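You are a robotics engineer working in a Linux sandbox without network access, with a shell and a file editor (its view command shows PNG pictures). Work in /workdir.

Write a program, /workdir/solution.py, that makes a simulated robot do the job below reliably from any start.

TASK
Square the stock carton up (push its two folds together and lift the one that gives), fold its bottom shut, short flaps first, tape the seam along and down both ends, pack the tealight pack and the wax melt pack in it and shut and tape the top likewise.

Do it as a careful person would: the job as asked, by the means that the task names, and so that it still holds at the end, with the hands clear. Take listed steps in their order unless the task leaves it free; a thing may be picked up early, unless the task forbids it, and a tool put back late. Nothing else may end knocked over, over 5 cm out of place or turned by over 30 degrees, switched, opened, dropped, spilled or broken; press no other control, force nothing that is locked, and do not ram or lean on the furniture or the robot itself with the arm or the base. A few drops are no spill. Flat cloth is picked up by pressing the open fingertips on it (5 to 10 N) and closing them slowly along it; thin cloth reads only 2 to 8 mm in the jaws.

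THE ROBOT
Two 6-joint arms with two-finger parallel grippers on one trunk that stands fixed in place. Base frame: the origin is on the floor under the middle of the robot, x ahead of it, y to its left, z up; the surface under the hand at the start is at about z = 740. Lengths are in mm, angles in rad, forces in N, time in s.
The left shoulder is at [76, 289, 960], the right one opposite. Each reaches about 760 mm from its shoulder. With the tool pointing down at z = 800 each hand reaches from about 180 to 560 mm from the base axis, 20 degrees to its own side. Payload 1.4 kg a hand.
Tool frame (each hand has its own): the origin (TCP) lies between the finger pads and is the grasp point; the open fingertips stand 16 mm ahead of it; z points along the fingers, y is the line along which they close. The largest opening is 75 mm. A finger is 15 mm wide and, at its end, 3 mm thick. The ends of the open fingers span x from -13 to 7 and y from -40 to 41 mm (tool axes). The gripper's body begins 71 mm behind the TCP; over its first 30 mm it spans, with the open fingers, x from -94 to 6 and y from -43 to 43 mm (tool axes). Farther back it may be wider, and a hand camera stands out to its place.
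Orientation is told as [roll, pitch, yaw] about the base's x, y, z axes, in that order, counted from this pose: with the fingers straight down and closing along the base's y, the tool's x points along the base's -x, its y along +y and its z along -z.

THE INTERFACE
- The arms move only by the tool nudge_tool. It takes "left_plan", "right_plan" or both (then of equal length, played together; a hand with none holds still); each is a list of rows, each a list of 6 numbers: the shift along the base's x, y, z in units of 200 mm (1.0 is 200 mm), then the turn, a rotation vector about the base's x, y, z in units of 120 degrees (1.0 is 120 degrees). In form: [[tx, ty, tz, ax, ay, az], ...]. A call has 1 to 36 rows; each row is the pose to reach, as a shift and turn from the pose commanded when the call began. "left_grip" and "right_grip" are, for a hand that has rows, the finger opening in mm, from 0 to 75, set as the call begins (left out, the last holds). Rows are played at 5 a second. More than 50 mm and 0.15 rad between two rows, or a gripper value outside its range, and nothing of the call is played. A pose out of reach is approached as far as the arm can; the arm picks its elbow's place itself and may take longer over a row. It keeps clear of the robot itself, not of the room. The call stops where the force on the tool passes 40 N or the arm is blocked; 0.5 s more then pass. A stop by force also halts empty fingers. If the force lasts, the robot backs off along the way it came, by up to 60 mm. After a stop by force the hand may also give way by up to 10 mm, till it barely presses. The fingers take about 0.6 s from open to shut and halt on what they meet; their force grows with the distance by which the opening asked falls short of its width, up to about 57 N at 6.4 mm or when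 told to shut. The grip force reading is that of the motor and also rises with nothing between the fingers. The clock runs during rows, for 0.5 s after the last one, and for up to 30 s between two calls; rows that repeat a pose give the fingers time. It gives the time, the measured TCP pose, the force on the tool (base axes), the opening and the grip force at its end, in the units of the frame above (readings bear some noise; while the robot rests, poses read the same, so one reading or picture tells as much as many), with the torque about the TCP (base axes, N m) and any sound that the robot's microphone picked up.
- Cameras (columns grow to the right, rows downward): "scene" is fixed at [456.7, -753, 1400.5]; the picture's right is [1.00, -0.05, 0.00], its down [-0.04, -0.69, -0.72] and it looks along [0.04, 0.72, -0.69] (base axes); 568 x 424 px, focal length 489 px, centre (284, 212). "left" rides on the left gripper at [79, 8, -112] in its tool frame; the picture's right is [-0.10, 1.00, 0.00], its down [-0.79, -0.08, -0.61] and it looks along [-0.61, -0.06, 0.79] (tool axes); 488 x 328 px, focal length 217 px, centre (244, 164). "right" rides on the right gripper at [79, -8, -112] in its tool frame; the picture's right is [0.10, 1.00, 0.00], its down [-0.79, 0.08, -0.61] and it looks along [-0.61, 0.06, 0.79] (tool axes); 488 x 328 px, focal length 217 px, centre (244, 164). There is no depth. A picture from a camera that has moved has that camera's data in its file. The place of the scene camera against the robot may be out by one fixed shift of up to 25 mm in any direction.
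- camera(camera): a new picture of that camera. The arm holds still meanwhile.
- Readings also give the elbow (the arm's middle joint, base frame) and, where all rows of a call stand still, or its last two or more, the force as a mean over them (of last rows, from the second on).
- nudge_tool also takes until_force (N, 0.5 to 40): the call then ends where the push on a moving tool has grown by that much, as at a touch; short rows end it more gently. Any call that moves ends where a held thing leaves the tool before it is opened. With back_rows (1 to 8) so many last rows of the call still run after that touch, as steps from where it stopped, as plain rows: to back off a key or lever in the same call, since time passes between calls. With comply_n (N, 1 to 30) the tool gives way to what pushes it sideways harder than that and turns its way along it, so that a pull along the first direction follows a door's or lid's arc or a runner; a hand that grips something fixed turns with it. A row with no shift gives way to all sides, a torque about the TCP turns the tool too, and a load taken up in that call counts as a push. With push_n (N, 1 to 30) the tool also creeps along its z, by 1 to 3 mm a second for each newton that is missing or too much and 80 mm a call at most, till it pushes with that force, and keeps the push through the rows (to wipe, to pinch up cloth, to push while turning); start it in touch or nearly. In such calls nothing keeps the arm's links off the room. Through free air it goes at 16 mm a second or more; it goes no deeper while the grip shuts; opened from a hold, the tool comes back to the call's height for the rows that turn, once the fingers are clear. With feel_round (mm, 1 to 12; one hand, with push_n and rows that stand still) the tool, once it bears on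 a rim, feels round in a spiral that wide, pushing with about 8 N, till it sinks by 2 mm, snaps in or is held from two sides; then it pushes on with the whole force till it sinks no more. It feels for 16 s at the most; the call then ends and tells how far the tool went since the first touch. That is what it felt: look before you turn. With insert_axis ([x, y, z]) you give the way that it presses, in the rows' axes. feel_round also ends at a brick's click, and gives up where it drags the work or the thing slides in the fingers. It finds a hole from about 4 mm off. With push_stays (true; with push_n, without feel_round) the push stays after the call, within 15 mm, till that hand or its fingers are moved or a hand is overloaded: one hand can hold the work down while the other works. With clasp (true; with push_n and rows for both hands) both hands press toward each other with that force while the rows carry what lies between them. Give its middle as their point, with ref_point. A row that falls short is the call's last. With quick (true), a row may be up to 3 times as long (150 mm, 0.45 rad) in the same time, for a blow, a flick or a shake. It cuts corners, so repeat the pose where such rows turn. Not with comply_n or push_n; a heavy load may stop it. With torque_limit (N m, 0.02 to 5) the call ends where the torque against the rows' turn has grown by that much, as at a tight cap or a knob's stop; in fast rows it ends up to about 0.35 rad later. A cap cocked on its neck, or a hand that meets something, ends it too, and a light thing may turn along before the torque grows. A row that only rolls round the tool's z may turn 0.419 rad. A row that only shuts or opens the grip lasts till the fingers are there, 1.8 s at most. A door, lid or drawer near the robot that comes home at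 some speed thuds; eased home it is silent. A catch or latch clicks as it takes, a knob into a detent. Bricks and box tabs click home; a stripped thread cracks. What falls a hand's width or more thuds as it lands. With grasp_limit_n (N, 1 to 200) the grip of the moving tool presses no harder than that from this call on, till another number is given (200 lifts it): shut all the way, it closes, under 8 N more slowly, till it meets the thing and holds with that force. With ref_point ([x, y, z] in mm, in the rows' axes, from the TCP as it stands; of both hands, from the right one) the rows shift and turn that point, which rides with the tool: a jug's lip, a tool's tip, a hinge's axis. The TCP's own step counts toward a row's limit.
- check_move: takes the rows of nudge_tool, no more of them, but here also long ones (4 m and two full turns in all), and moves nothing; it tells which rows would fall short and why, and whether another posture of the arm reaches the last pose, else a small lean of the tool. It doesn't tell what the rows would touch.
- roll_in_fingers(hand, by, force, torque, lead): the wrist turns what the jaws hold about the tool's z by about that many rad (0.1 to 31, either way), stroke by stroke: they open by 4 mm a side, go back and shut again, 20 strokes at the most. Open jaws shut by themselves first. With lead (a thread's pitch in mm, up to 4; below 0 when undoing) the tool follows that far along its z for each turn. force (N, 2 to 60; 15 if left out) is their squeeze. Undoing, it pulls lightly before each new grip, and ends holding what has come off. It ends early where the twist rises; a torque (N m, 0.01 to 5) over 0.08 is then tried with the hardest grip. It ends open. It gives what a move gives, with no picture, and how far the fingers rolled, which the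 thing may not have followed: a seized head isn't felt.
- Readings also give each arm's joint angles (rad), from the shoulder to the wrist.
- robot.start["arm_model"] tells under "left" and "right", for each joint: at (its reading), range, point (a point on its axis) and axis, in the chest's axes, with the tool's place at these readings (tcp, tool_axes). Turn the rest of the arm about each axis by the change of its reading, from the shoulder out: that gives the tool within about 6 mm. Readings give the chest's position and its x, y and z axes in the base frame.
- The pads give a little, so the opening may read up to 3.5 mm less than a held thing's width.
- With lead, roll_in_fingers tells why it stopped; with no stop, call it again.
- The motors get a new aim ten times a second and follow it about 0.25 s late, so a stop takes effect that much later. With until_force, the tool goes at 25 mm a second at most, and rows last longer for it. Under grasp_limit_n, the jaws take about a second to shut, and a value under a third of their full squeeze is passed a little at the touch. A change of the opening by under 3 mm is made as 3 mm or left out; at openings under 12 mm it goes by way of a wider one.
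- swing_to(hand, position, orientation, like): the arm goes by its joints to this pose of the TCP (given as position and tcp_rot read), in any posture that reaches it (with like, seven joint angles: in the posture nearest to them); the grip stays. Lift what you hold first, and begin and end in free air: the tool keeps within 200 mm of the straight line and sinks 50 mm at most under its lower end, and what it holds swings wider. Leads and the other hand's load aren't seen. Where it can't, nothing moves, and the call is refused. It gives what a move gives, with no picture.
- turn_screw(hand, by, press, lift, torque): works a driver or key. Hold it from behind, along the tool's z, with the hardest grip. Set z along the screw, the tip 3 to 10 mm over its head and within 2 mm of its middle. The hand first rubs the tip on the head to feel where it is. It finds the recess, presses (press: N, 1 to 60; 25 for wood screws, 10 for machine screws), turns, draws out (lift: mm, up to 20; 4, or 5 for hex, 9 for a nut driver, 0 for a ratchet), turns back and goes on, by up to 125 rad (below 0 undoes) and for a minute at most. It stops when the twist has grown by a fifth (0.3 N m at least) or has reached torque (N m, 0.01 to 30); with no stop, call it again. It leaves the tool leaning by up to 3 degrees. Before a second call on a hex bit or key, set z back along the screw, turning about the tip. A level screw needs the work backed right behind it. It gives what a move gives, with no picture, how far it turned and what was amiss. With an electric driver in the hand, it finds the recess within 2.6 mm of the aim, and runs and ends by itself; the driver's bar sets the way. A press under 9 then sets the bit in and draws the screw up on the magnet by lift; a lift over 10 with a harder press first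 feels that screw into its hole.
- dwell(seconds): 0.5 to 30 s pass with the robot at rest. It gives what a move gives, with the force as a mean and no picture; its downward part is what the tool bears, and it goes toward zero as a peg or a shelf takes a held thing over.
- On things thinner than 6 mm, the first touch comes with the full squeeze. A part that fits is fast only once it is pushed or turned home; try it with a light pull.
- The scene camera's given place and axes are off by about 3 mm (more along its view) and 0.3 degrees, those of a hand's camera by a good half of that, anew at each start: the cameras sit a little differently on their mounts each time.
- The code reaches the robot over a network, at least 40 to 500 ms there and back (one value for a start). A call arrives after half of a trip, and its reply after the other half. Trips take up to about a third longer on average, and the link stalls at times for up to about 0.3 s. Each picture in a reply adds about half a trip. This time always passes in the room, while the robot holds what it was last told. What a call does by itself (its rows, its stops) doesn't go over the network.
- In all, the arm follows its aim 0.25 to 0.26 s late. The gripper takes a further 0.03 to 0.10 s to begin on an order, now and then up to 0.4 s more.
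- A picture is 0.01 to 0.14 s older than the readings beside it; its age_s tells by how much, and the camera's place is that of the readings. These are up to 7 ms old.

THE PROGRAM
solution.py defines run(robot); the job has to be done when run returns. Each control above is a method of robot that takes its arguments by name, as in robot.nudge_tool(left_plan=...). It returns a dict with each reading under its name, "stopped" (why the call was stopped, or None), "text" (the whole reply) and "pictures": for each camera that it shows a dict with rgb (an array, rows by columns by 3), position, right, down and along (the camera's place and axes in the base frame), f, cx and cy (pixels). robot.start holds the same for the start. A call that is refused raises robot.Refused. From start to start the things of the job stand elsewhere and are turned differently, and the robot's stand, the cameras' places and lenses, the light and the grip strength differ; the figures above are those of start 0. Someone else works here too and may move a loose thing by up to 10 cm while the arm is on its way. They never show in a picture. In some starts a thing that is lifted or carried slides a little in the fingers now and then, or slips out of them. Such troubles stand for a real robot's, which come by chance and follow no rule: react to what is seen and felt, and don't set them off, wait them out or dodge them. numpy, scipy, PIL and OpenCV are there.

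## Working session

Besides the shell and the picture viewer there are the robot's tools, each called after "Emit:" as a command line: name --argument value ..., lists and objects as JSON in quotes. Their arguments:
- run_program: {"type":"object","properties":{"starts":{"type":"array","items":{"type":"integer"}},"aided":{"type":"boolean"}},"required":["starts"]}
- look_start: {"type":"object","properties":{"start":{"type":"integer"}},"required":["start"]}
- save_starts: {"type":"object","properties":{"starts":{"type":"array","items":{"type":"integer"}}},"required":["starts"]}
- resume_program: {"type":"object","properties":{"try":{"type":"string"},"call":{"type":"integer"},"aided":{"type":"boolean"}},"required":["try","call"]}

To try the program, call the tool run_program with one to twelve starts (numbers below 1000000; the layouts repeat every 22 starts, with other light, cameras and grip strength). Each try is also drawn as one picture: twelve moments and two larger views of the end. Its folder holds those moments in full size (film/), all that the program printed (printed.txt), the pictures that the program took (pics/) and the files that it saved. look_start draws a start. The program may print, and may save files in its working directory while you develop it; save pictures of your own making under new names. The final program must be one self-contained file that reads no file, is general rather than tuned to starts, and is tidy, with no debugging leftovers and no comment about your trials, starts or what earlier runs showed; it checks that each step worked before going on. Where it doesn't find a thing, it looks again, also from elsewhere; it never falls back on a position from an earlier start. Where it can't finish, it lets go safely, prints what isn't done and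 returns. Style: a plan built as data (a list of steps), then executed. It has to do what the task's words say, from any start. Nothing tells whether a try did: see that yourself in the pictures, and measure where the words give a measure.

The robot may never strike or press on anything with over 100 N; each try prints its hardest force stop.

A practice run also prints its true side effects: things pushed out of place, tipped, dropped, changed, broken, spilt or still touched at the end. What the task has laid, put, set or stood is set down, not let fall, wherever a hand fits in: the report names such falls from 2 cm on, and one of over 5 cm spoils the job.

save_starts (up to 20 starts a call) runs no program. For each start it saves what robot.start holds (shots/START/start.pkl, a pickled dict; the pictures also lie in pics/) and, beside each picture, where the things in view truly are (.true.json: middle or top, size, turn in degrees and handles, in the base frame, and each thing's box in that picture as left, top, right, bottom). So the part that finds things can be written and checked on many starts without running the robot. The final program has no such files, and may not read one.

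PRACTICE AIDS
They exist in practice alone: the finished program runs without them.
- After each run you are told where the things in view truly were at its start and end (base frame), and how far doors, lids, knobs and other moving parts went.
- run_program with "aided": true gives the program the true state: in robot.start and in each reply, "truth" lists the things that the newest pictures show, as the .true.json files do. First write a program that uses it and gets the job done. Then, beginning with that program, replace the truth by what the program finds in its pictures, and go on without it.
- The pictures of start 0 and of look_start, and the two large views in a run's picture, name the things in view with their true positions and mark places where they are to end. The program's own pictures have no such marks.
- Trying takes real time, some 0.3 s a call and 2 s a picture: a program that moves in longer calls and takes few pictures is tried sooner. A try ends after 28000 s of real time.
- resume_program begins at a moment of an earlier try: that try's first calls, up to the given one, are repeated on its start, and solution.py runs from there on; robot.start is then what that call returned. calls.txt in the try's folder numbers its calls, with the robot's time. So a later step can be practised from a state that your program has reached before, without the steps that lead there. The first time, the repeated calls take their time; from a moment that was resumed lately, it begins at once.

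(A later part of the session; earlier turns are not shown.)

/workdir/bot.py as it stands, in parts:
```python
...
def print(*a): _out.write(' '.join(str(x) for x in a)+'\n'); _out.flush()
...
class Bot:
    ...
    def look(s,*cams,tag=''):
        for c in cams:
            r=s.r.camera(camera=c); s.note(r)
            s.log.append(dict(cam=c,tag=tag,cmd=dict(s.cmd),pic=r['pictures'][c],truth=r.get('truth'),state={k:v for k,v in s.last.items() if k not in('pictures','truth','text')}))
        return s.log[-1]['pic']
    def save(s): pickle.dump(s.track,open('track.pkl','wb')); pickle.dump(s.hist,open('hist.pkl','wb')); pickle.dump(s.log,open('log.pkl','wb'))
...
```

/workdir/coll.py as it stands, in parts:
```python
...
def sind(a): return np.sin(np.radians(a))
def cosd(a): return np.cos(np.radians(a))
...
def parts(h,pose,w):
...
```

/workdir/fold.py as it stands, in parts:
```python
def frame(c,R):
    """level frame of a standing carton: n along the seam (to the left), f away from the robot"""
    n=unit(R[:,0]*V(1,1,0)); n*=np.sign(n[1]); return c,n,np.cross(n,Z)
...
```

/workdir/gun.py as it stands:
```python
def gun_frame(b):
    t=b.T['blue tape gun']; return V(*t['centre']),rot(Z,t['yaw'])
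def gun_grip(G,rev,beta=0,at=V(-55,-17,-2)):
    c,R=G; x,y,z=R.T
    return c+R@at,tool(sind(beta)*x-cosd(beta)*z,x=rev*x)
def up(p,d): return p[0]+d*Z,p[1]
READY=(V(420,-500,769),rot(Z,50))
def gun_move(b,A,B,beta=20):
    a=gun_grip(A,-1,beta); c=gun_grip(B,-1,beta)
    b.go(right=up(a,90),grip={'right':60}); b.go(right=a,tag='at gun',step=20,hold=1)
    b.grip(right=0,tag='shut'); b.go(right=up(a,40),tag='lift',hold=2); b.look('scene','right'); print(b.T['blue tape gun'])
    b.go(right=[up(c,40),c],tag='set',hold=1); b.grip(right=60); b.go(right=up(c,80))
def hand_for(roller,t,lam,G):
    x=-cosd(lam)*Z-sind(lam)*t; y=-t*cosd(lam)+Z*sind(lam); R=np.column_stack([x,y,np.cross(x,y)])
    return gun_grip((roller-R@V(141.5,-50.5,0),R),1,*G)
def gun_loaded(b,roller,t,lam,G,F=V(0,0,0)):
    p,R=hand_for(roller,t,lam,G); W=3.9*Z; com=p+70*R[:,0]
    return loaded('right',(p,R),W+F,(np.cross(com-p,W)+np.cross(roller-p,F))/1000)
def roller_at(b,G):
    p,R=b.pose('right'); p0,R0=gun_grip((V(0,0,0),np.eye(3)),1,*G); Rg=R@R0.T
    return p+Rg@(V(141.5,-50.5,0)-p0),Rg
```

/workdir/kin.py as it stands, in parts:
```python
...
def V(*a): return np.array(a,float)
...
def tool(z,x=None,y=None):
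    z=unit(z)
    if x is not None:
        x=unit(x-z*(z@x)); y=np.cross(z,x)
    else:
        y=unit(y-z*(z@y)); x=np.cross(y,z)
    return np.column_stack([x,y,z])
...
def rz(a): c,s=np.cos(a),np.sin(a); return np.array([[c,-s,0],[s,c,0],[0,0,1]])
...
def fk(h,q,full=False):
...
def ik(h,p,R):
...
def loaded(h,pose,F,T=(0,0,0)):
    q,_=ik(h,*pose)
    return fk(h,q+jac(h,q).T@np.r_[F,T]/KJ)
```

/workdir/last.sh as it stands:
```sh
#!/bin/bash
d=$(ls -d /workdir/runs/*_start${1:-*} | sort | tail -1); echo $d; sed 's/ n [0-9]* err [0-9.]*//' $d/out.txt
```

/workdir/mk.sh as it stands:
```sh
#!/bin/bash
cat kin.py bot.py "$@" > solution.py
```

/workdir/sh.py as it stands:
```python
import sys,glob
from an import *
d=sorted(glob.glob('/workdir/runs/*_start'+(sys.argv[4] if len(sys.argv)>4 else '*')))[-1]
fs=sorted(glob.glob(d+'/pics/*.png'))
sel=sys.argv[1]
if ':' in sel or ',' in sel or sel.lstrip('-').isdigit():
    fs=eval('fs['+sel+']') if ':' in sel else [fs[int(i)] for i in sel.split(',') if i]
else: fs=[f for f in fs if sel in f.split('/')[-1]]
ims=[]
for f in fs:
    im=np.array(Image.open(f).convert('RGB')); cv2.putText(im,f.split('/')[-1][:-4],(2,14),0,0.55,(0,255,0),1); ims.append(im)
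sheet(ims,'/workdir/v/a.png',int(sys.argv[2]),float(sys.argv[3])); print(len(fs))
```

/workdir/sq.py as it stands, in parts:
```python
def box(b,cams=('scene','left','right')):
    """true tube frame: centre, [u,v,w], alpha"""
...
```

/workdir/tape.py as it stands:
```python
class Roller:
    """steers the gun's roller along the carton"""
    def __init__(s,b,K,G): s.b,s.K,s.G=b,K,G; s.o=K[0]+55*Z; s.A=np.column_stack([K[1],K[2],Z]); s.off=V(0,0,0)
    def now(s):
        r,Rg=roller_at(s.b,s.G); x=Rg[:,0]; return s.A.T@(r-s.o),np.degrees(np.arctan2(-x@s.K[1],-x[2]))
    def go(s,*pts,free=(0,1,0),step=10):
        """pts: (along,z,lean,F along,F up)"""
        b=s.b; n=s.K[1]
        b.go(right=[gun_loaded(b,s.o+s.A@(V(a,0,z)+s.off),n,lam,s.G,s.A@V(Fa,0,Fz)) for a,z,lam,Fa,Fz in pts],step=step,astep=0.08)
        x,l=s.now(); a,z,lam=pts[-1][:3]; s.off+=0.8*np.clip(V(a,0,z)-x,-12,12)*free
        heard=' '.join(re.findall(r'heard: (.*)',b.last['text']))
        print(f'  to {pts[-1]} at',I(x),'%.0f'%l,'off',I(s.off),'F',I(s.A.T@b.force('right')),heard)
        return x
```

Emit:
resume_program --try "035_start9" --call 123 --aided true

```text
start 9: the program crashed; ended at 195 s after 16 calls; force stops 0; side effects: wk tape gun is still touched; picture: runs/039_start9/film.png
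truly, at the start (base frame, mm): stock carton middle [473.0, -70.0, 742.0], turned -90.0 degrees; tealight pack middle [422.0, 255.0, 760.0], turned 95.0 degrees; stock carton inside top [428.0, -70.0, 823.0], turned -90.0 degrees; wax melt pack middle [617.0, 223.0, 758.0], turned -167.0 degrees; blue tape gun middle [502.0, -491.0, 769.0], turned 10.0 degrees; stock carton back bottom flap middle [382.0, -230.0, 751.0], turned to 0.0 degrees (shut 90.0, open 0.0); stock carton back wall middle [473.0, -230.0, 751.0], turned to 178.0 degrees (shut 90.0, open 0.0); stock carton back top flap middle [564.0, -230.0, 751.0], turned to 0.0 degrees (shut 90.0, open 0.0)
truly, at the end (base frame, mm): stock carton middle [383.0, -80.0, 871.0], turned -92.0 degrees; stock carton inside top [465.0, -82.0, 916.0], turned -92.0 degrees; wax melt pack middle [617.0, 223.0, 758.0], turned -167.0 degrees; blue tape gun middle [460.0, -82.0, 1085.0], turned -88.0 degrees; stock carton left bottom flap middle [466.0, -13.0, 918.0], turned to 90.8 degrees (shut 90.0, open 0.0); stock carton back bottom flap middle [506.0, -88.0, 922.0], turned to 89.9 degrees (shut 90.0, open 0.0); stock carton front bottom flap middle [424.0, -81.0, 922.0], turned to 90.3 degrees (shut 90.0, open 0.0); stock carton right bottom flap middle [464.0, -156.0, 915.0], turned to 94.8 degrees (shut 90.0, open 0.0); stock carton left wall middle [468.0, 27.0, 871.0], turned to 88.1 degrees (shut 90.0, open 0.0); stock carton back wall middle [547.0, -89.0, 871.0], turned to 91.9 degrees (shut 90.0, open 0.0); stock carton right wall middle [462.0, -196.0, 871.0], turned to 88.1 degrees (shut 90.0, open 0.0); stock carton front top flap middle [384.0, -80.0, 780.0], turned to 0.5 degrees (shut 90.0, open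 0.0); stock carton right top flap middle [462.0, -196.0, 784.0], turned to -0.0 degrees (shut 90.0, open 0.0)
truly, parts that move: stock carton back bottom flap turns from 90 (shut) to 0 (open) degrees: 0 at the start, 0 to 90 on the way, 89.9 at the end; stock carton back wall turns from 90 (shut) to 0 (open) degrees: 178 at the start, 91.9 to 178 on the way, 91.9 at the end; stock carton back top flap turns from 90 (shut) to 0 (open) degrees: 0 at the start, 0 to 0 on the way, 0 at the end; stock carton left bottom flap turns from 90 (shut) to 0 (open) degrees: 90.1 at the start, 90.1 to 90.8 on the way, 90.8 at the end; stock carton left wall turns from 90 (shut) to 0 (open) degrees: 88 at the start, 88 to 88.1 on the way, 88.1 at the end; stock carton front bottom flap turns from 90 (shut) to 0 (open) degrees: 90.3 at the start, 90.3 to 90.4 on the way, 90.3 at the end; stock carton right bottom flap turns from 90 (shut) to 0 (open) degrees: 94.8 at the start, 94.8 to 94.8 on the way, 94.8 at the end; stock carton front top flap turns from 90 (shut) to 0 (open) degrees: 0.5 at the start, 0.4 to 0.5 on the way, 0.5 at the end
Traceback (most recent call last):
  File "solution.py", line 334, in run
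    b.go(left=[press_pose(K,70,0,5),press_pose(K,85,25),press_pose(K,250,30)],tag='left off'); b.go(left=(V(400,330,1000),b.cmd['left'][1]))
                                                                                               ~~~~^^^^^^^^^^^^^^^^^^^^^^^^^^^^^^^^^^^^^^^^^
  File "solution.py", line 123, in go
    s.show('REACH'); s.save(); raise RuntimeError('reach')
                               ^^^^^^^^^^^^^^^^^^^^^^^^^^^
RuntimeError: reach
```

```bash
cd /workdir && ./last.sh; python3 sh.py '-6:' 2 1.1
```

```text
/workdir/runs/039_start9
  box (465,-85,870) u (-3,-100,0) v (-0,-0,-100) a 88.0 bb=87 fb=90 lb=90 rb=95
  to (-140, -50, 0, 0, 0) at (-139,3,-47) 0 off (-1,-2,-3) F (-3,-4,-6) 
  to (-140, -50, 0, 0, 0) at (-139,3,-47) 0 off (-2,-5,-5) F (1,3,0) 
  to (-125.5, -50, 0, 4, 0) at (-125,0,-49) -0 off (-2,-5,-5) F (-6,-0,-1) rip
  to (-125.5, -30, 0, 3, 0) at (-126,-1,-31) -0 off (-2,-4,-5) F (-3,1,-8) 
  to (-125.5, -10, 0, 3, 0) at (-126,-0,-12) -0 off (-2,-3,-3) F (-3,0,-9) 
  to (-125, 2, 0, 2, 0) at (-121,4,9) -1 off (-2,-7,-9) F (-2,0,-7) 
  to (-118, 12, 0, 1, 0) at (-114,2,16) -1 off (-2,-8,-12) F (-1,-3,-9) 
  to (-108, 12, 3, 0, -2) at (-108,-1,12) 2 off (-2,-7,-12) F (-1,-2,-1) 
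  to (-90, 12, 8, 0, -6) at (-97,-2,11) 8 off (4,-6,-12) F (-4,-2,1) snap, rip
  to (-55, 12, 17, 0, -6) at (-53,4,12) 17 off (2,-9,-12) F (-2,-1,2) rip, rip
  to (-15, 12, 27, 0, -6) at (-17,-2,12) 27 off (3,-7,-12) F (-4,-0,2) rip
[left off] t=193.1 | L (473,177,965) e(1,0,-2) F(-3,-0,-3) w45
  !! out of reach None left 3 of 6 3 [-0.18, 0.45, 1.31, 1.58, 0.81, -1.85] [-0.33, 0.45, 1.28, 1.75, 0.85, -2.05]
[REACH] t=194.6 | L (430,269,983) e(30,-61,-17) F(6,1,2) w45
     > left hand out of reach, approached as far as the arm can: row 4 (row 4: joint 4 at its end (1 is at the shoulder); short by 10.0 mm and 0.0 rad)
3
```

View /workdir/v/a.png

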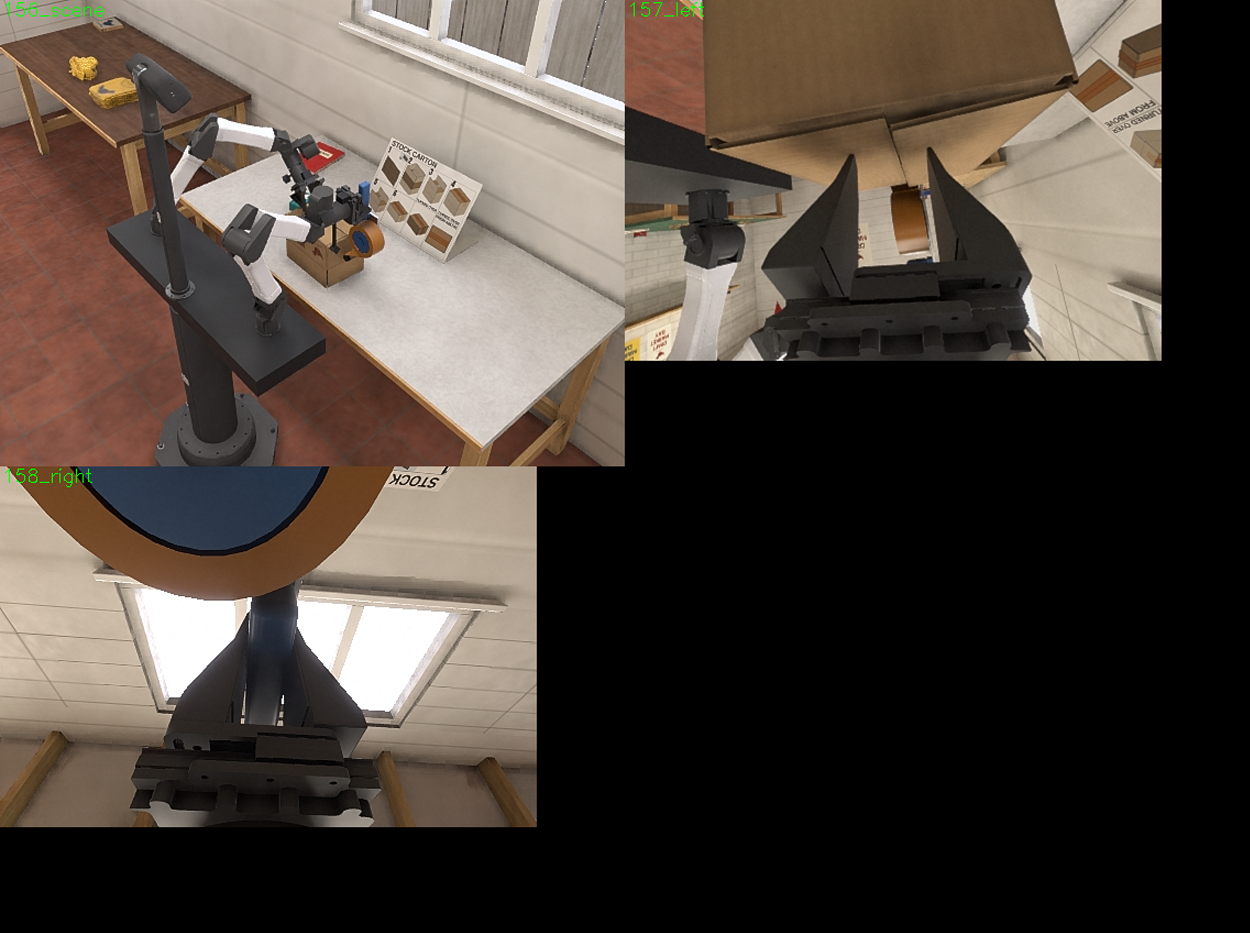

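```bash
cd /workdir && ls runs/039_start9/film runs/039_start9/ && python3 -c "
from PIL import Image
im=Image.open('runs/039_start9/film.png'); print(im.size)
import glob
for f in sorted(glob.glob('runs/039_start9/film/*'))[-3:]: print(f,Image.open(f).size)
"
```

```text
runs/039_start9/:
calls.txt
film
film.png
hist.pkl
log.pkl
out.txt
pics
printed.txt
solution.py
track.pkl

runs/039_start9/film:
00_174s.png
01_174s.png
02_175s.png
03_175s.png
04_175s.png
05_175s.png
06_186s.png
07_186s.png
08_186s.png
09_186s.png
10_195s.png
11_195s.png
(1280, 1000)
runs/039_start9/film/09_186s.png (640, 400)
runs/039_start9/film/10_195s.png (640, 400)
runs/039_start9/film/11_195s.png (640, 400)
```

View /workdir/runs/039_start9/film.png

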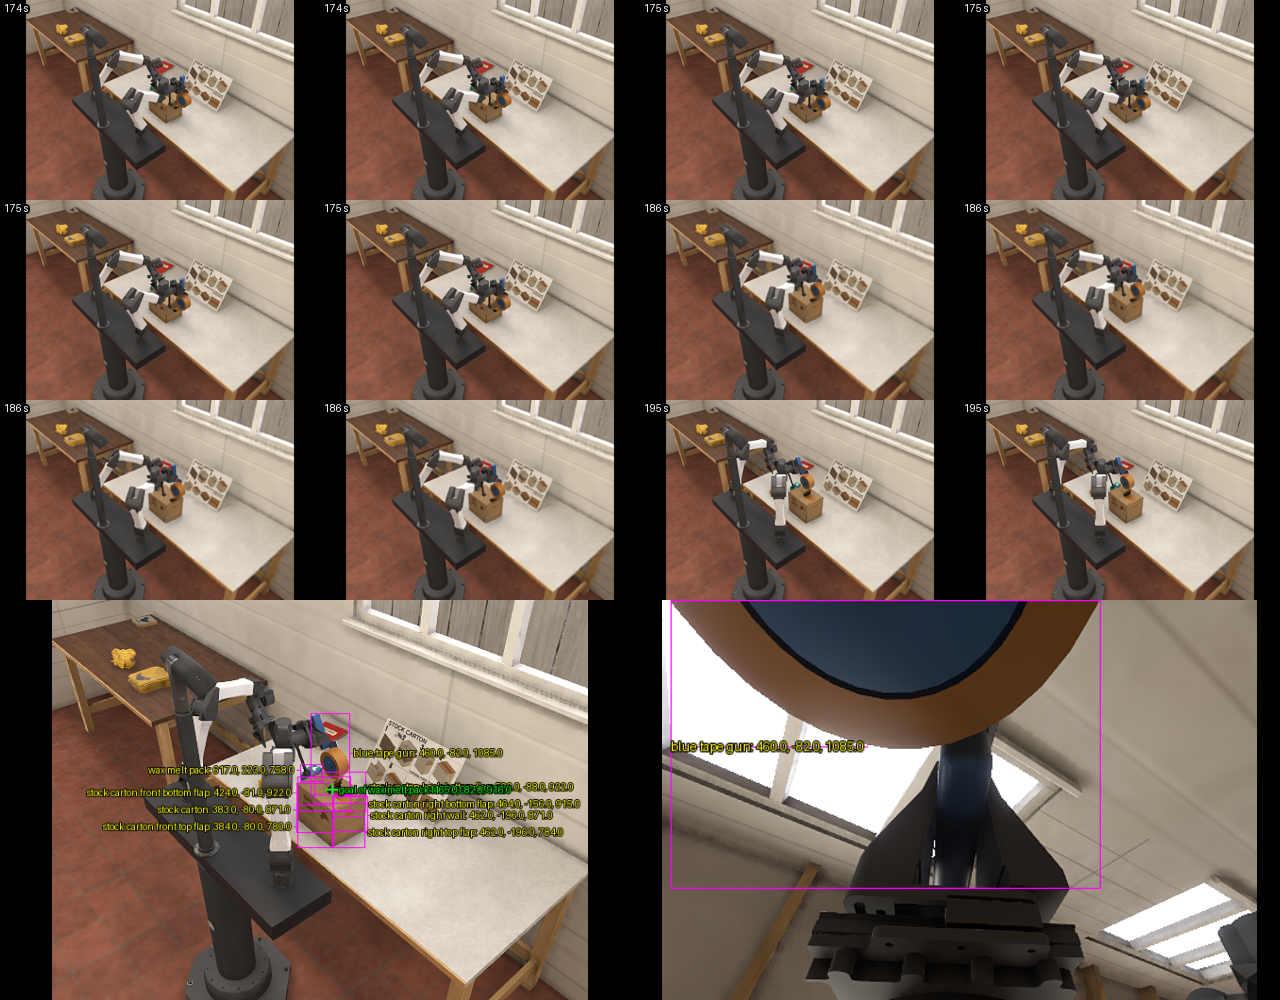

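```bash
cd /workdir && python3 -c "
from PIL import Image
import glob
a=Image.open('runs/039_start9/film/11_195s.png').crop((330,140,450,260)).resize((600,600),Image.BICUBIC)
f=sorted(glob.glob('runs/038_start9/film/*'))[-1]
b=Image.open(f).crop((330,140,450,260)).resize((600,600),Image.BICUBIC)
o=Image.new('RGB',(1200,600)); o.paste(a,(0,0)); o.paste(b,(600,0)); o.save('v/a.png')
"
```

```text
(no output)
```

View /workdir/v/a.png

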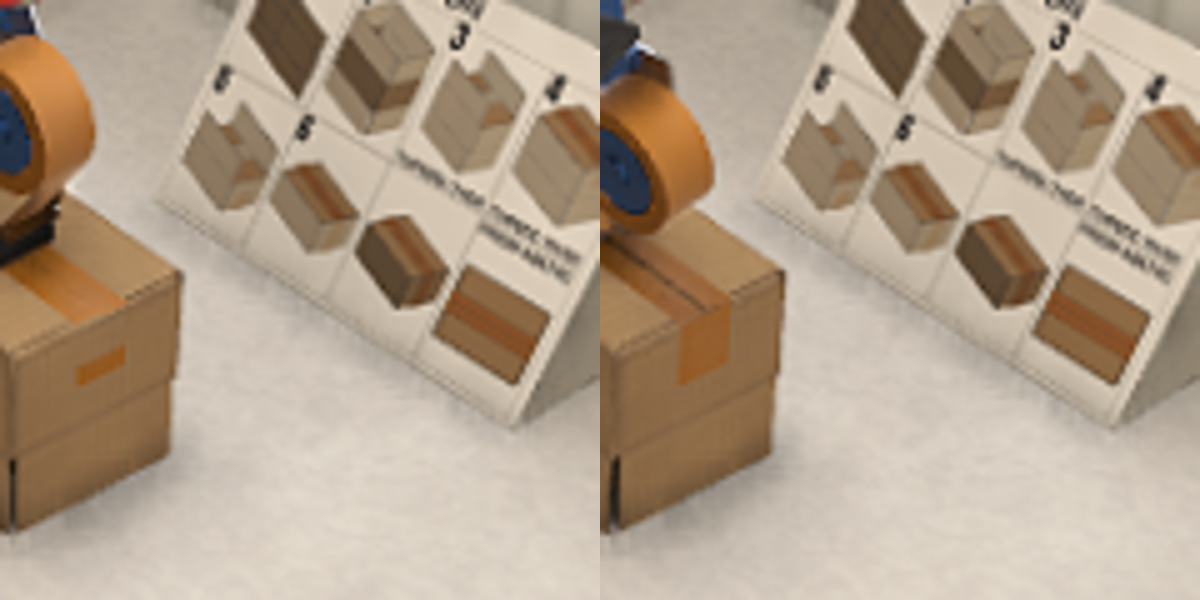

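```bash
cd /workdir && cat > e4.py <<'E'
def run(robot):
    b=Bot(robot,'035_start9')
    K=frame(*box(b)[:2]); c,n,f=K
    G=(0,V(-55,-17,-7)); T=Roller(b,K,G); l=-12
    for k in range(2): x=T.go((-140,-95,l,0,0),free=(1,1,1))
    b.look('scene')
    for z,N in ((-95,0),(-95,0.5),(-85,0.7),(-75,1),(-65,1.3),(-55,1.6),(-45,2),(-35,2.5),(-25,3),(-15,3.5),(-5,3.5)):
        x=T.go((-125.5,z,l,N,0),free=(0,1,1))
        if z in(-55,-25,-5): b.look('scene')
    x=T.go((-125.5,-5,l,0,0),(-150,-5,l,0,0)); b.look('scene')
    x=T.go((-180,-5,l,0,0)); b.look('scene')
    x=T.go((-220,-5,l,0,0)); b.look('scene')
    x=T.go((-280,-5,l,0,0)); b.look('scene')
    b.save()
E
./mk.sh sq.py fold.py gun.py tape.py e4.py; cat > crop.py <<'E'
import sys,glob
from PIL import Image,ImageDraw
d=sorted(glob.glob('/workdir/runs/*_start*'))[-1]
fs=[f for f in sorted(glob.glob(d+'/pics/*.png')) if sys.argv[1] in f.split('/')[-1]]
fs=eval('fs['+sys.argv[2]+']'); box=eval(sys.argv[3]); k=float(sys.argv[4]); cols=int(sys.argv[5])
w,h=int((box[2]-box[0])*k),int((box[3]-box[1])*k)
o=Image.new('RGB',(w*cols,h*(-(-len(fs)//cols))))
for i,f in enumerate(fs):
    im=Image.open(f).convert('RGB').crop(box).resize((w,h),Image.BICUBIC); ImageDraw.Draw(im).text((2,2),f.split('/')[-1][:-4],fill=(0,255,0)); o.paste(im,(i%cols*w,i//cols*h))
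o.save('/workdir/v/a.png')
E
```

```text
(no output)
```

Emit:
resume_program --try "035_start9" --call 123 --aided true

```text
start 9: the program ran to its end; ended at 198 s after 28 calls; force stops 0; side effects: wk carton back bottom is still touched; wk carton front bottom is still touched; wk tape gun is still touched; picture: runs/040_start9/film.png
truly, at the start (base frame, mm): stock carton middle [473.0, -70.0, 742.0], turned -90.0 degrees; tealight pack middle [422.0, 255.0, 760.0], turned 95.0 degrees; stock carton inside top [428.0, -70.0, 823.0], turned -90.0 degrees; wax melt pack middle [617.0, 223.0, 758.0], turned -167.0 degrees; blue tape gun middle [502.0, -491.0, 769.0], turned 10.0 degrees; stock carton back bottom flap middle [382.0, -230.0, 751.0], turned to 0.0 degrees (shut 90.0, open 0.0); stock carton back wall middle [473.0, -230.0, 751.0], turned to 178.0 degrees (shut 90.0, open 0.0); stock carton back top flap middle [564.0, -230.0, 751.0], turned to 0.0 degrees (shut 90.0, open 0.0)
truly, at the end (base frame, mm): stock carton middle [383.0, -80.0, 871.0], turned -92.0 degrees; stock carton inside top [465.0, -82.0, 916.0], turned -92.0 degrees; wax melt pack middle [617.0, 223.0, 758.0], turned -167.0 degrees; stock carton left bottom flap middle [466.0, -13.0, 918.0], turned to 90.1 degrees (shut 90.0, open 0.0); stock carton left wall middle [468.0, 27.0, 871.0], turned to 88.0 degrees (shut 90.0, open 0.0); blue tape gun middle [454.0, -443.0, 1050.0], turned 86.0 degrees; stock carton front bottom flap middle [424.0, -81.0, 922.0], turned to 90.3 degrees (shut 90.0, open 0.0); stock carton back bottom flap middle [506.0, -88.0, 924.0], turned to 87.0 degrees (shut 90.0, open 0.0); stock carton back wall middle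 [547.0, -89.0, 871.0], turned to 92.0 degrees (shut 90.0, open 0.0); stock carton front top flap middle [384.0, -80.0, 780.0], turned to 0.5 degrees (shut 90.0, open 0.0); stock carton right wall middle [462.0, -196.0, 871.0], turned to 88.0 degrees (shut 90.0, open 0.0); stock carton right top flap middle [462.0, -196.0, 784.0], turned to -0.0 degrees (shut 90.0, open 0.0); carton leaflet middle [867.0, -150.0, 873.0], turned -90.0 degrees
truly, parts that move: stock carton back bottom flap turns from 90 (shut) to 0 (open) degrees: 0 at the start, 0 to 87 on the way, 87 at the end; stock carton back wall turns from 90 (shut) to 0 (open) degrees: 178 at the start, 92 to 178 on the way, 92 at the end; stock carton back top flap turns from 90 (shut) to 0 (open) degrees: 0 at the start, 0 to 0 on the way, 0 at the end; stock carton left bottom flap turns from 90 (shut) to 0 (open) degrees: 90.1 at the start, 90.1 to 90.1 on the way, 90.1 at the end; stock carton left wall turns from 90 (shut) to 0 (open) degrees: 88 at the start, 88 to 88 on the way, 88 at the end; stock carton front bottom flap turns from 90 (shut) to 0 (open) degrees: 90.3 at the start, 90.3 to 90.3 on the way, 90.3 at the end; stock carton right bottom flap turns from 90 (shut) to 0 (open) degrees: 94.8 at the start, 94.8 to 94.8 on the way, 94.8 at the end; stock carton front top flap turns from 90 (shut) to 0 (open) degrees: 0.5 at the start, 0.5 to 0.5 on the way, 0.5 at the end
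```

```bash
cd /workdir && ./last.sh; python3 crop.py scene 1: '(280,170,390,280)' 3 4
```

```text
/workdir/runs/040_start9
  box (465,-85,870) u (-3,-100,0) v (-0,-0,-100) a 88.0 bb=87 fb=90 lb=90 rb=95
  to (-140, -95, -12, 0, 0) at (-139,4,-90) -12 off (-1,-3,-4) F (1,3,-2) 
  to (-140, -95, -12, 0, 0) at (-139,0,-94) -12 off (-2,-3,-5) F (1,-0,0) 
  to (-125.5, -95, -12, 0, 0) at (-128,1,-96) -12 off (-2,-4,-4) F (-2,-1,-1) 
  to (-125.5, -95, -12, 0.5, 0) at (-127,0,-96) -12 off (-2,-4,-4) F (-1,1,1) 
  to (-125.5, -85, -12, 0.7, 0) at (-127,-1,-86) -12 off (-2,-3,-3) F (-2,0,-12) 
  to (-125.5, -75, -12, 1, 0) at (-127,0,-74) -12 off (-2,-3,-4) F (-1,1,-8) 
  to (-125.5, -65, -12, 1.3, 0) at (-127,1,-66) -12 off (-2,-4,-3) F (-2,0,-7) 
  to (-125.5, -55, -12, 1.6, 0) at (-126,-1,-55) -12 off (-2,-4,-3) F (-1,-1,-10) 
  to (-125.5, -45, -12, 2, 0) at (-126,-1,-46) -12 off (-2,-3,-3) F (-3,-0,-8) 
  to (-125.5, -35, -12, 2.5, 0) at (-126,-1,-36) -12 off (-2,-2,-2) F (-3,0,-8) 
  to (-125.5, -25, -12, 3, 0) at (-126,-1,-25) -12 off (-2,-2,-2) F (-2,-1,-8) 
  to (-125.5, -15, -12, 3.5, 0) at (-125,-1,-16) -12 off (-2,-1,-1) F (-4,0,-8) rip
  to (-125.5, -5, -12, 3.5, 0) at (-125,-1,-6) -12 off (-2,-0,-0) F (-4,2,-9) 
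  to (-150, -5, -12, 0, 0) at (-153,2,-1) -12 off (-2,-2,-0) F (-0,2,-7) 
  to (-180, -5, -12, 0, 0) at (-181,-1,-1) -12 off (-2,-1,-0) F (3,-4,-6) 
  to (-220, -5, -12, 0, 0) at (-222,1,-3) -12 off (-2,-1,-0) F (3,-3,-7) snap
  to (-280, -5, -12, 0, 0) at (-283,3,-1) -12 off (-2,-4,-0) F (5,-4,-6) 
```

View /workdir/v/a.png

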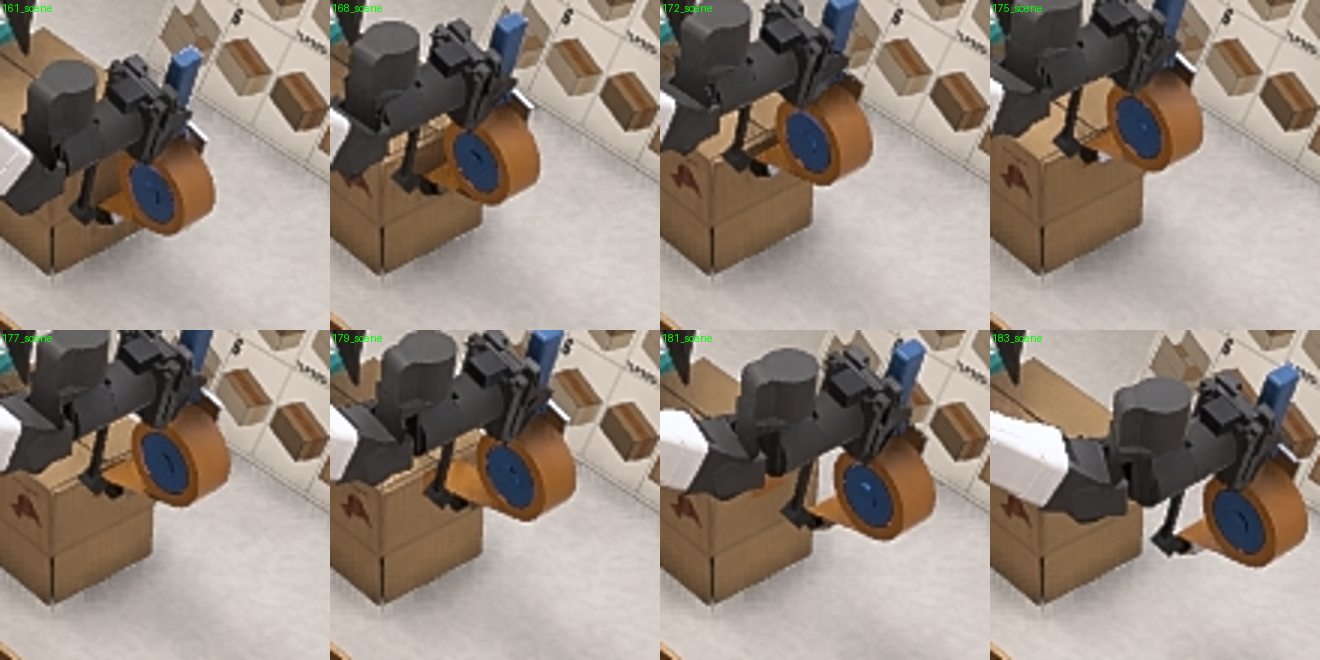

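```bash
cd /workdir && cat > srch.py <<'E'
from coll import *
exec(open('gun.py').read())
G=(0,V(-55,-17,-7))
def stroke(c,t,G=G,end=50):
    P=[(-125.5,-50,-5,5,0),(-125.5,0,-5,5,0),(-105,12,0,0,-7),(-50,12,20,0,-7),(0,12,35,0,-7),(60,12,50,0,-7),(110,12,end,0,-7),(125.5,0,end,-5,0),(125.5,-50,end,-5,0),(125.5,-50,25,-5,0)]
    return [(hand_for(c+a*t+z*Z,t,l,G),gun_loaded(None,c+a*t+z*Z,t,l,G,Fa*t+Fz*Z)) for a,z,l,Fa,Fz in P]
if __name__=='__main__':
  for top in (926,850):
    for psi in (90,105,120,135,150,165,180):
        t=V(cosd(psi),sind(psi),0); print(top,psi)
        for x in (400,440,480,520):
            o=''
            for y in range(-250,151,50):
                S=stroke(V(x,y,top),t); m=min(ik('right',*p)[1] for s in S for p in s)
                o+=' %5.2f'%m if m>0.05 else '     .'
            print('   x',x,o)
E
python3 srch.py
```

```text
926 90
   x 400   0.38  0.32  0.28  0.24  0.20     .     .     .     .
   x 440   0.46  0.40  0.35  0.31  0.07     .     .     .     .
   x 480   0.54  0.48  0.42  0.33     .     .     .     .     .
   x 520   0.61  0.54  0.49  0.14     .     .     .     .     .
926 105
   x 400   0.50  0.47  0.43  0.40  0.37  0.35     .     .     .
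   x 440   0.58  0.57  0.52  0.48  0.45  0.29     .     .     .
   x 480   0.60  0.65  0.61  0.56  0.52  0.17     .     .     .
   x 520   0.62  0.69  0.69  0.63  0.46     .     .     .     .
926 120
   x 400   0.32  0.44  0.57  0.56  0.55  0.53  0.52  0.15     .
   x 440   0.37  0.50  0.59  0.65  0.64  0.61  0.56  0.10     .
   x 480   0.43  0.56  0.60  0.66  0.73  0.69  0.48     .     .
   x 520   0.51  0.55  0.60  0.68  0.77  0.77  0.37     .     .
926 135
   x 400   0.09  0.21  0.37  0.51  0.60  0.66  0.72  0.72  0.44
   x 440   0.12  0.24  0.40  0.55  0.59  0.66  0.75  0.80  0.41
   x 480   0.16  0.29  0.44  0.54  0.59  0.66  0.75  0.81  0.35
   x 520   0.24  0.36  0.48  0.53  0.59  0.66  0.72  0.60  0.27
926 150
   x 400      .     .  0.12  0.25  0.42  0.55  0.59  0.66  0.75
   x 440      .  0.06  0.14  0.27  0.44  0.53  0.57  0.65  0.54
   x 480      .  0.09  0.18  0.31  0.45  0.52  0.51  0.38  0.22
   x 520      .  0.15  0.24  0.28  0.29  0.25  0.16     .     .
926 165
   x 400      .     .     .  0.06  0.16  0.30  0.45  0.50  0.30
   x 440      .     .     .  0.08  0.18  0.32  0.31  0.16     .
   x 480      .     .  0.06  0.12  0.12  0.06     .     .     .
   x 520      .     .     .     .     .     .     .     .     .
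926 180
   x 400      .     .     .     .     .  0.10  0.13     .     .
   x 440      .     .     .     .     .     .     .     .     .
   x 480      .     .     .     .     .     .     .     .     .
   x 520      .     .     .     .     .     .     .     .     .
850 90
   x 400   0.26  0.18  0.13  0.13  0.16     .     .     .     .
   x 440   0.38  0.30  0.26  0.26  0.23     .     .     .     .
   x 480   0.44  0.41  0.38  0.36  0.07     .     .     .     .
   x 520   0.46  0.42  0.39  0.31     .     .     .     .     .
850 105
   x 400   0.20  0.30  0.33  0.30  0.30  0.35  0.07     .     .
   x 440   0.23  0.33  0.43  0.41  0.38  0.37     .     .     .
   x 480   0.27  0.37  0.46  0.43  0.41  0.34     .     .     .
   x 520   0.32  0.42  0.50  0.47  0.46  0.20     .     .     .
850 120
   x 400   0.06  0.14  0.23  0.34  0.44  0.42  0.41  0.32     .
   x 440   0.07  0.16  0.25  0.36  0.47  0.46  0.45  0.26     .
   x 480   0.08  0.17  0.28  0.38  0.50  0.51  0.52  0.18     .
   x 520   0.11  0.20  0.30  0.41  0.53  0.58  0.54  0.08     .
850 135
   x 400      .     .  0.08  0.17  0.27  0.38  0.50  0.53  0.56
   x 440      .     .  0.07  0.16  0.27  0.38  0.50  0.61  0.59
   x 480      .     .  0.07  0.17  0.27  0.38  0.51  0.65  0.53
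   x 520      .     .  0.09  0.18  0.29  0.40  0.53  0.68  0.44
850 150
   x 400      .     .     .     .  0.07  0.17  0.27  0.38  0.51
   x 440      .     .     .     .  0.06  0.16  0.26  0.38  0.51
   x 480      .     .     .     .  0.06  0.16  0.27  0.38  0.48
   x 520      .     .     .     .  0.07  0.17  0.28  0.29  0.13
850 165
   x 400      .     .     .     .     .     .  0.06  0.16  0.26
   x 440      .     .     .     .     .     .  0.05  0.15  0.23
   x 480      .     .     .     .     .     .  0.06  0.06     .
   x 520      .     .     .     .     .     .     .     .     .
850 180
   x 400      .     .     .     .     .     .     .     .     .
   x 440      .     .     .     .     .     .     .     .     .
   x 480      .     .     .     .     .     .     .     .     .
   x 520      .     .     .     .     .     .     .     .     .
```

```bash
cd /workdir && cat > srch2.py <<'E'
from srch import *
from scipy.spatial.distance import cdist
def cloud(h,pose,w):
    P=parts(h,pose,w); _,_,J,_=fk(h,ik(h,*pose)[0],True); P['upper']=(seg(J[1],J[2],10),40)
    q=np.vstack([v[0][::(5 if len(v[0])>30 else 1)] for v in P.values()]); r=np.concatenate([np.full(len(v[0][::(5 if len(v[0])>30 else 1)]),v[1]) for v in P.values()])
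    return q,r
def guncloud(pose):
    p,R=pose; p0,R0=gun_grip((V(0,0,0),np.eye(3)),1,*G); Rg=R@R0.T; o=p-Rg@p0
    a=np.radians(np.arange(0,360,30))
    q=np.vstack([seg((-153,-17,0),(-33,-17,0),6)]+[np.c_[37.5+45*np.cos(a),8+45*np.sin(a),np.full(12,z)] for z in(-22,22)]+[seg((60,-40,z),(141,-50,z),4) for z in(-22,22)])
    return q@Rg.T+o,np.full(len(q),12.)
def gap(A,B): return (cdist(A[0],B[0])-A[1][:,None]-B[1][None]).min()
def best(c,psi,alongs=(-60,0,60,95),side=60,frm=3):
    t=V(cosd(psi),sind(psi),0); f=np.cross(t,Z); S=[s[0] for s in stroke(c,t)][frm:]
    A=[cloud('right',p,22) for p in S]; A=(np.vstack([a[0] for a in A]),np.concatenate([a[1] for a in A]))
    Gc=[guncloud(p) for p in S]; Gc=(np.vstack([a[0] for a in Gc]),np.concatenate([a[1] for a in Gc]))
    out=[]
    for a in alongs:
        tip=c+a*t+side*f
        for az in range(-180,60,20):
            for tilt in (25,40,55):
                z=V(sind(tilt)*cosd(az),sind(tilt)*sind(az),-cosd(tilt))
                if z@f>0.05: continue
                for roll in range(0,360,45):
                    R=tool(z,x=-Z)@rz(np.radians(roll)); pose=(tip-16*z,R)
                    m=min(ik('left',*pose)[1],ik('left',*loaded('left',pose,-18*Z))[1])
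                    if m<0.12: continue
                    L=cloud('left',pose,0)
                    low=L[0][:,2]-L[1]-c[2]; far=np.linalg.norm(L[0]-tip,axis=1)>40
                    if low[far].min()<12: continue
                    g1,g2=gap(L,A),gap(L,Gc); out.append((round(min(g1-35,g2*1.5)),round(g1),round(g2),a,az,tilt,roll,round(m,2)))
    return sorted(out)[::-1]
if __name__=='__main__':
  for top in (926,850):
    for psi,x,y in ((90,460,-110),(105,460,-100),(105,460,-30),(120,460,-60),(120,460,0),(120,460,50),(135,460,0),(135,460,60),(135,500,60),(150,460,80)):
        print(top,psi,x,y,best(V(x,y,top),psi)[:2])
E
time python3 srch2.py
```

```text
926 90 460 -110 []
926 105 460 -100 []
926 105 460 -30 []
926 120 460 -60 []
926 120 460 0 []
926 120 460 50 []
926 135 460 0 []
926 135 460 60 []
926 135 500 60 []
926 150 460 80 []
850 90 460 -110 [(-53, -18, -26, 60, -100, 40, 45, np.float64(0.14)), (-57, -22, -27, 60, -100, 55, 45, np.float64(0.15))]
850 105 460 -100 [(-30, 5, -17, 95, -80, 40, 270, np.float64(0.67)), (-35, 0, -17, 95, -80, 25, 225, np.float64(0.58))]
850 105 460 -30 [(-34, 1, -16, 95, -80, 40, 0, np.float64(0.82)), (-37, -2, -7, 95, -80, 25, 0, np.float64(0.59))]
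850 120 460 -60 [(1, 37, 1, 95, -100, 40, 0, np.float64(0.59)), (-3, 32, 6, 60, -80, 40, 315, np.float64(0.78))]
850 120 460 0 [(-10, 25, 6, 95, -80, 40, 315, np.float64(0.85)), (-12, 23, 2, 95, -80, 40, 0, np.float64(0.87))]
850 120 460 50 [(-19, 16, -12, 95, -60, 40, 315, np.float64(0.99)), (-20, 15, -12, 95, -60, 25, 225, np.float64(0.62))]
850 135 460 0 [(16, 51, 19, 95, -80, 40, 315, np.float64(0.91)), (6, 41, 18, 60, -80, 40, 315, np.float64(0.89))]
850 135 460 60 [(-13, 22, 2, 95, -60, 40, 315, np.float64(0.98)), (-13, 22, -8, 95, -60, 25, 225, np.float64(0.64))]
850 135 500 60 [(-3, 32, 1, 95, -80, 40, 0, np.float64(0.77)), (-8, 27, -6, 60, -60, 40, 315, np.float64(1.0))]
850 150 460 80 [(20, 55, 16, 95, -80, 40, 315, np.float64(0.86)), (19, 54, 14, 60, -60, 40, 315, np.float64(0.99))]
real	0m6.432s
user	0m6.206s
sys	0m0.419s
```

```bash
cd /workdir && cat > srch3.py <<'E'
from srch2 import *
def best(c,psi,frm=6,end=50):
    t=V(cosd(psi),sind(psi),0); f=np.cross(t,Z); S=[s[0] for s in stroke(c,t,end=end)][frm:]
    A=[cloud('right',p,22) for p in S]; A=(np.vstack([a[0] for a in A]),np.concatenate([a[1] for a in A]))
    Gc=[guncloud(p) for p in S]; Gc=(np.vstack([a[0] for a in Gc]),np.concatenate([a[1] for a in Gc]))
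    out=[]
    for a,side,zz in ((-116,65,-20),(-116,0,-20),(-60,65,0),(0,65,0),(60,65,0),(-60,0,0)):
        tip=c+a*t+side*f+zz*Z
        for az in range(-120,40,20):
            for tilt in (15,30,45,60):
                z=V(sind(tilt)*cosd(az),sind(tilt)*sind(az),-cosd(tilt))
                for roll in range(0,360,45):
                    R=tool(z,x=-Z)@rz(np.radians(roll)); pose=(tip-16*z,R)
                    m=min(ik('left',*pose)[1],ik('left',*loaded('left',pose,-15*Z if zz==0 else 6*t))[1])
                    if m<0.1: continue
                    L=cloud('left',pose,0); q=L[0]-c
                    d=np.c_[abs(q@t)-113.5,abs(q@f)-83.5,q[:,2]]; d=np.linalg.norm(np.maximum(d,0),axis=1)+np.minimum(d.max(1),0)-L[1]
                    far=np.linalg.norm(L[0]-tip,axis=1)>40
                    if d[far].min()<8: continue
                    g1,g2=gap(L,A),gap(L,Gc); out.append((round(min(g1-35,g2*1.5)),round(g1),round(g2),a,side,az,tilt,roll,round(float(m),2)))
    return sorted(out)[::-1]
for top in (926,850):
    for psi,x,y in ((90,460,-110),(90,480,-250),(105,460,-100),(105,480,-180),(120,460,-130),(120,460,-60),(120,460,0),(135,460,-100),(135,460,-50),(135,460,0),(135,500,-50),(150,460,0),(150,460,50)):
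        print(top,psi,x,y,best(V(x,y,top),psi)[:2])
E
time python3 srch3.py
```

```text
926 90 460 -110 [(-62, -27, -38, 60, 65, -40, 45, 0, 0.67), (-63, -27, -42, 60, 65, -20, 45, 315, 0.82)]
926 90 480 -250 [(-73, -38, -39, 60, 65, -60, 60, 315, 0.2), (-77, -42, -35, 60, 65, -80, 60, 45, 0.21)]
926 105 460 -100 [(-52, -17, -32, 60, 65, -20, 30, 315, 0.43), (-52, -17, -32, 60, 65, -60, 30, 45, 0.42)]
926 105 480 -180 [(-50, -4, -33, 60, 65, -80, 60, 270, 0.36), (-52, -17, -27, 60, 65, -80, 60, 315, 0.32)]
926 120 460 -130 [(3, 38, 7, 60, 65, -100, 60, 225, 0.28), (-7, 36, -5, 60, 65, -100, 60, 315, 0.14)]
926 120 460 -60 [(-24, 11, -15, 60, 65, -80, 45, 0, 0.71), (-29, 6, -12, 60, 65, -80, 45, 45, 0.48)]
926 120 460 0 [(-32, 3, -20, 60, 65, -80, 60, 0, 0.6), (-34, 1, -21, 60, 65, -60, 45, 270, 0.98)]
926 135 460 -100 [(60, 95, 44, 60, 65, -100, 60, 180, 0.24), (52, 87, 45, 60, 65, -100, 60, 270, 0.36)]
926 135 460 -50 [(48, 83, 32, 60, 65, -100, 60, 180, 0.45), (36, 75, 24, 60, 65, -100, 45, 180, 0.4)]
926 135 460 0 [(11, 48, 7, 60, 65, -80, 60, 0, 0.6), (9, 44, 7, 60, 65, -80, 60, 270, 0.56)]
926 135 500 -50 [(36, 71, 28, 60, 65, -100, 60, 180, 0.44), (30, 66, 20, 60, 65, -100, 45, 180, 0.33)]
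926 150 460 0 [(66, 105, 44, 60, 65, -80, 60, 315, 0.59), (65, 100, 46, 60, 65, -100, 60, 180, 0.49)]
926 150 460 50 [(49, 84, 33, 60, 65, -80, 60, 270, 0.51), (47, 82, 35, 60, 65, -80, 45, 180, 0.22)]
850 90 460 -110 [(-28, 9, -19, 60, 65, -40, 30, 90, 0.51), (-30, 5, -7, 60, 65, 0, 45, 0, 0.59)]
850 90 480 -250 [(-85, -50, -35, 60, 65, -80, 60, 45, 0.35), (-86, -51, -35, 60, 65, -20, 45, 270, 0.14)]
850 105 460 -100 [(-31, 4, 27, -60, 0, -40, 45, 0, 0.55), (-33, 2, -13, -60, 0, -60, 45, 45, 0.71)]
850 105 480 -180 [(-34, 3, -23, 60, 65, -80, 60, 270, 0.48), (-43, -2, -29, 60, 65, -80, 60, 315, 0.47)]
850 120 460 -130 [(12, 53, 8, 60, 65, -100, 60, 0, 0.55), (8, 43, 7, 60, 65, -80, 60, 315, 0.74)]
850 120 460 -60 [(1, 36, 11, 60, 65, -80, 45, 315, 0.88), (-1, 34, 6, 60, 65, -80, 45, 0, 0.91)]
850 120 460 0 [(-10, 25, -4, 60, 65, -60, 30, 225, 0.44), (-11, 24, 1, 60, 65, -80, 45, 0, 0.85)]
850 135 460 -100 [(65, 100, 45, 60, 65, -100, 60, 315, 0.52), (60, 95, 45, 60, 65, -100, 60, 270, 0.51)]
850 135 460 -50 [(47, 82, 33, 60, 65, -100, 60, 180, 0.45), (45, 80, 32, 60, 65, -100, 45, 180, 0.4)]
850 135 460 0 [(20, 55, 14, 60, 65, -80, 60, 0, 0.6), (15, 50, 26, 60, 65, -80, 60, 315, 0.58)]
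850 135 500 -50 [(41, 77, 27, 60, 65, -100, 60, 180, 0.49), (39, 74, 40, 60, 65, -80, 60, 315, 0.63)]
850 150 460 0 [(80, 115, 57, 0, 65, -80, 60, 315, 0.61), (70, 110, 47, 60, 65, -100, 60, 315, 0.49)]
850 150 460 50 [(49, 84, 34, 60, 65, -80, 60, 270, 0.51), (48, 85, 32, 60, 65, -100, 45, 180, 0.59)]
real	0m20.512s
user	0m19.268s
sys	0m1.427s
```

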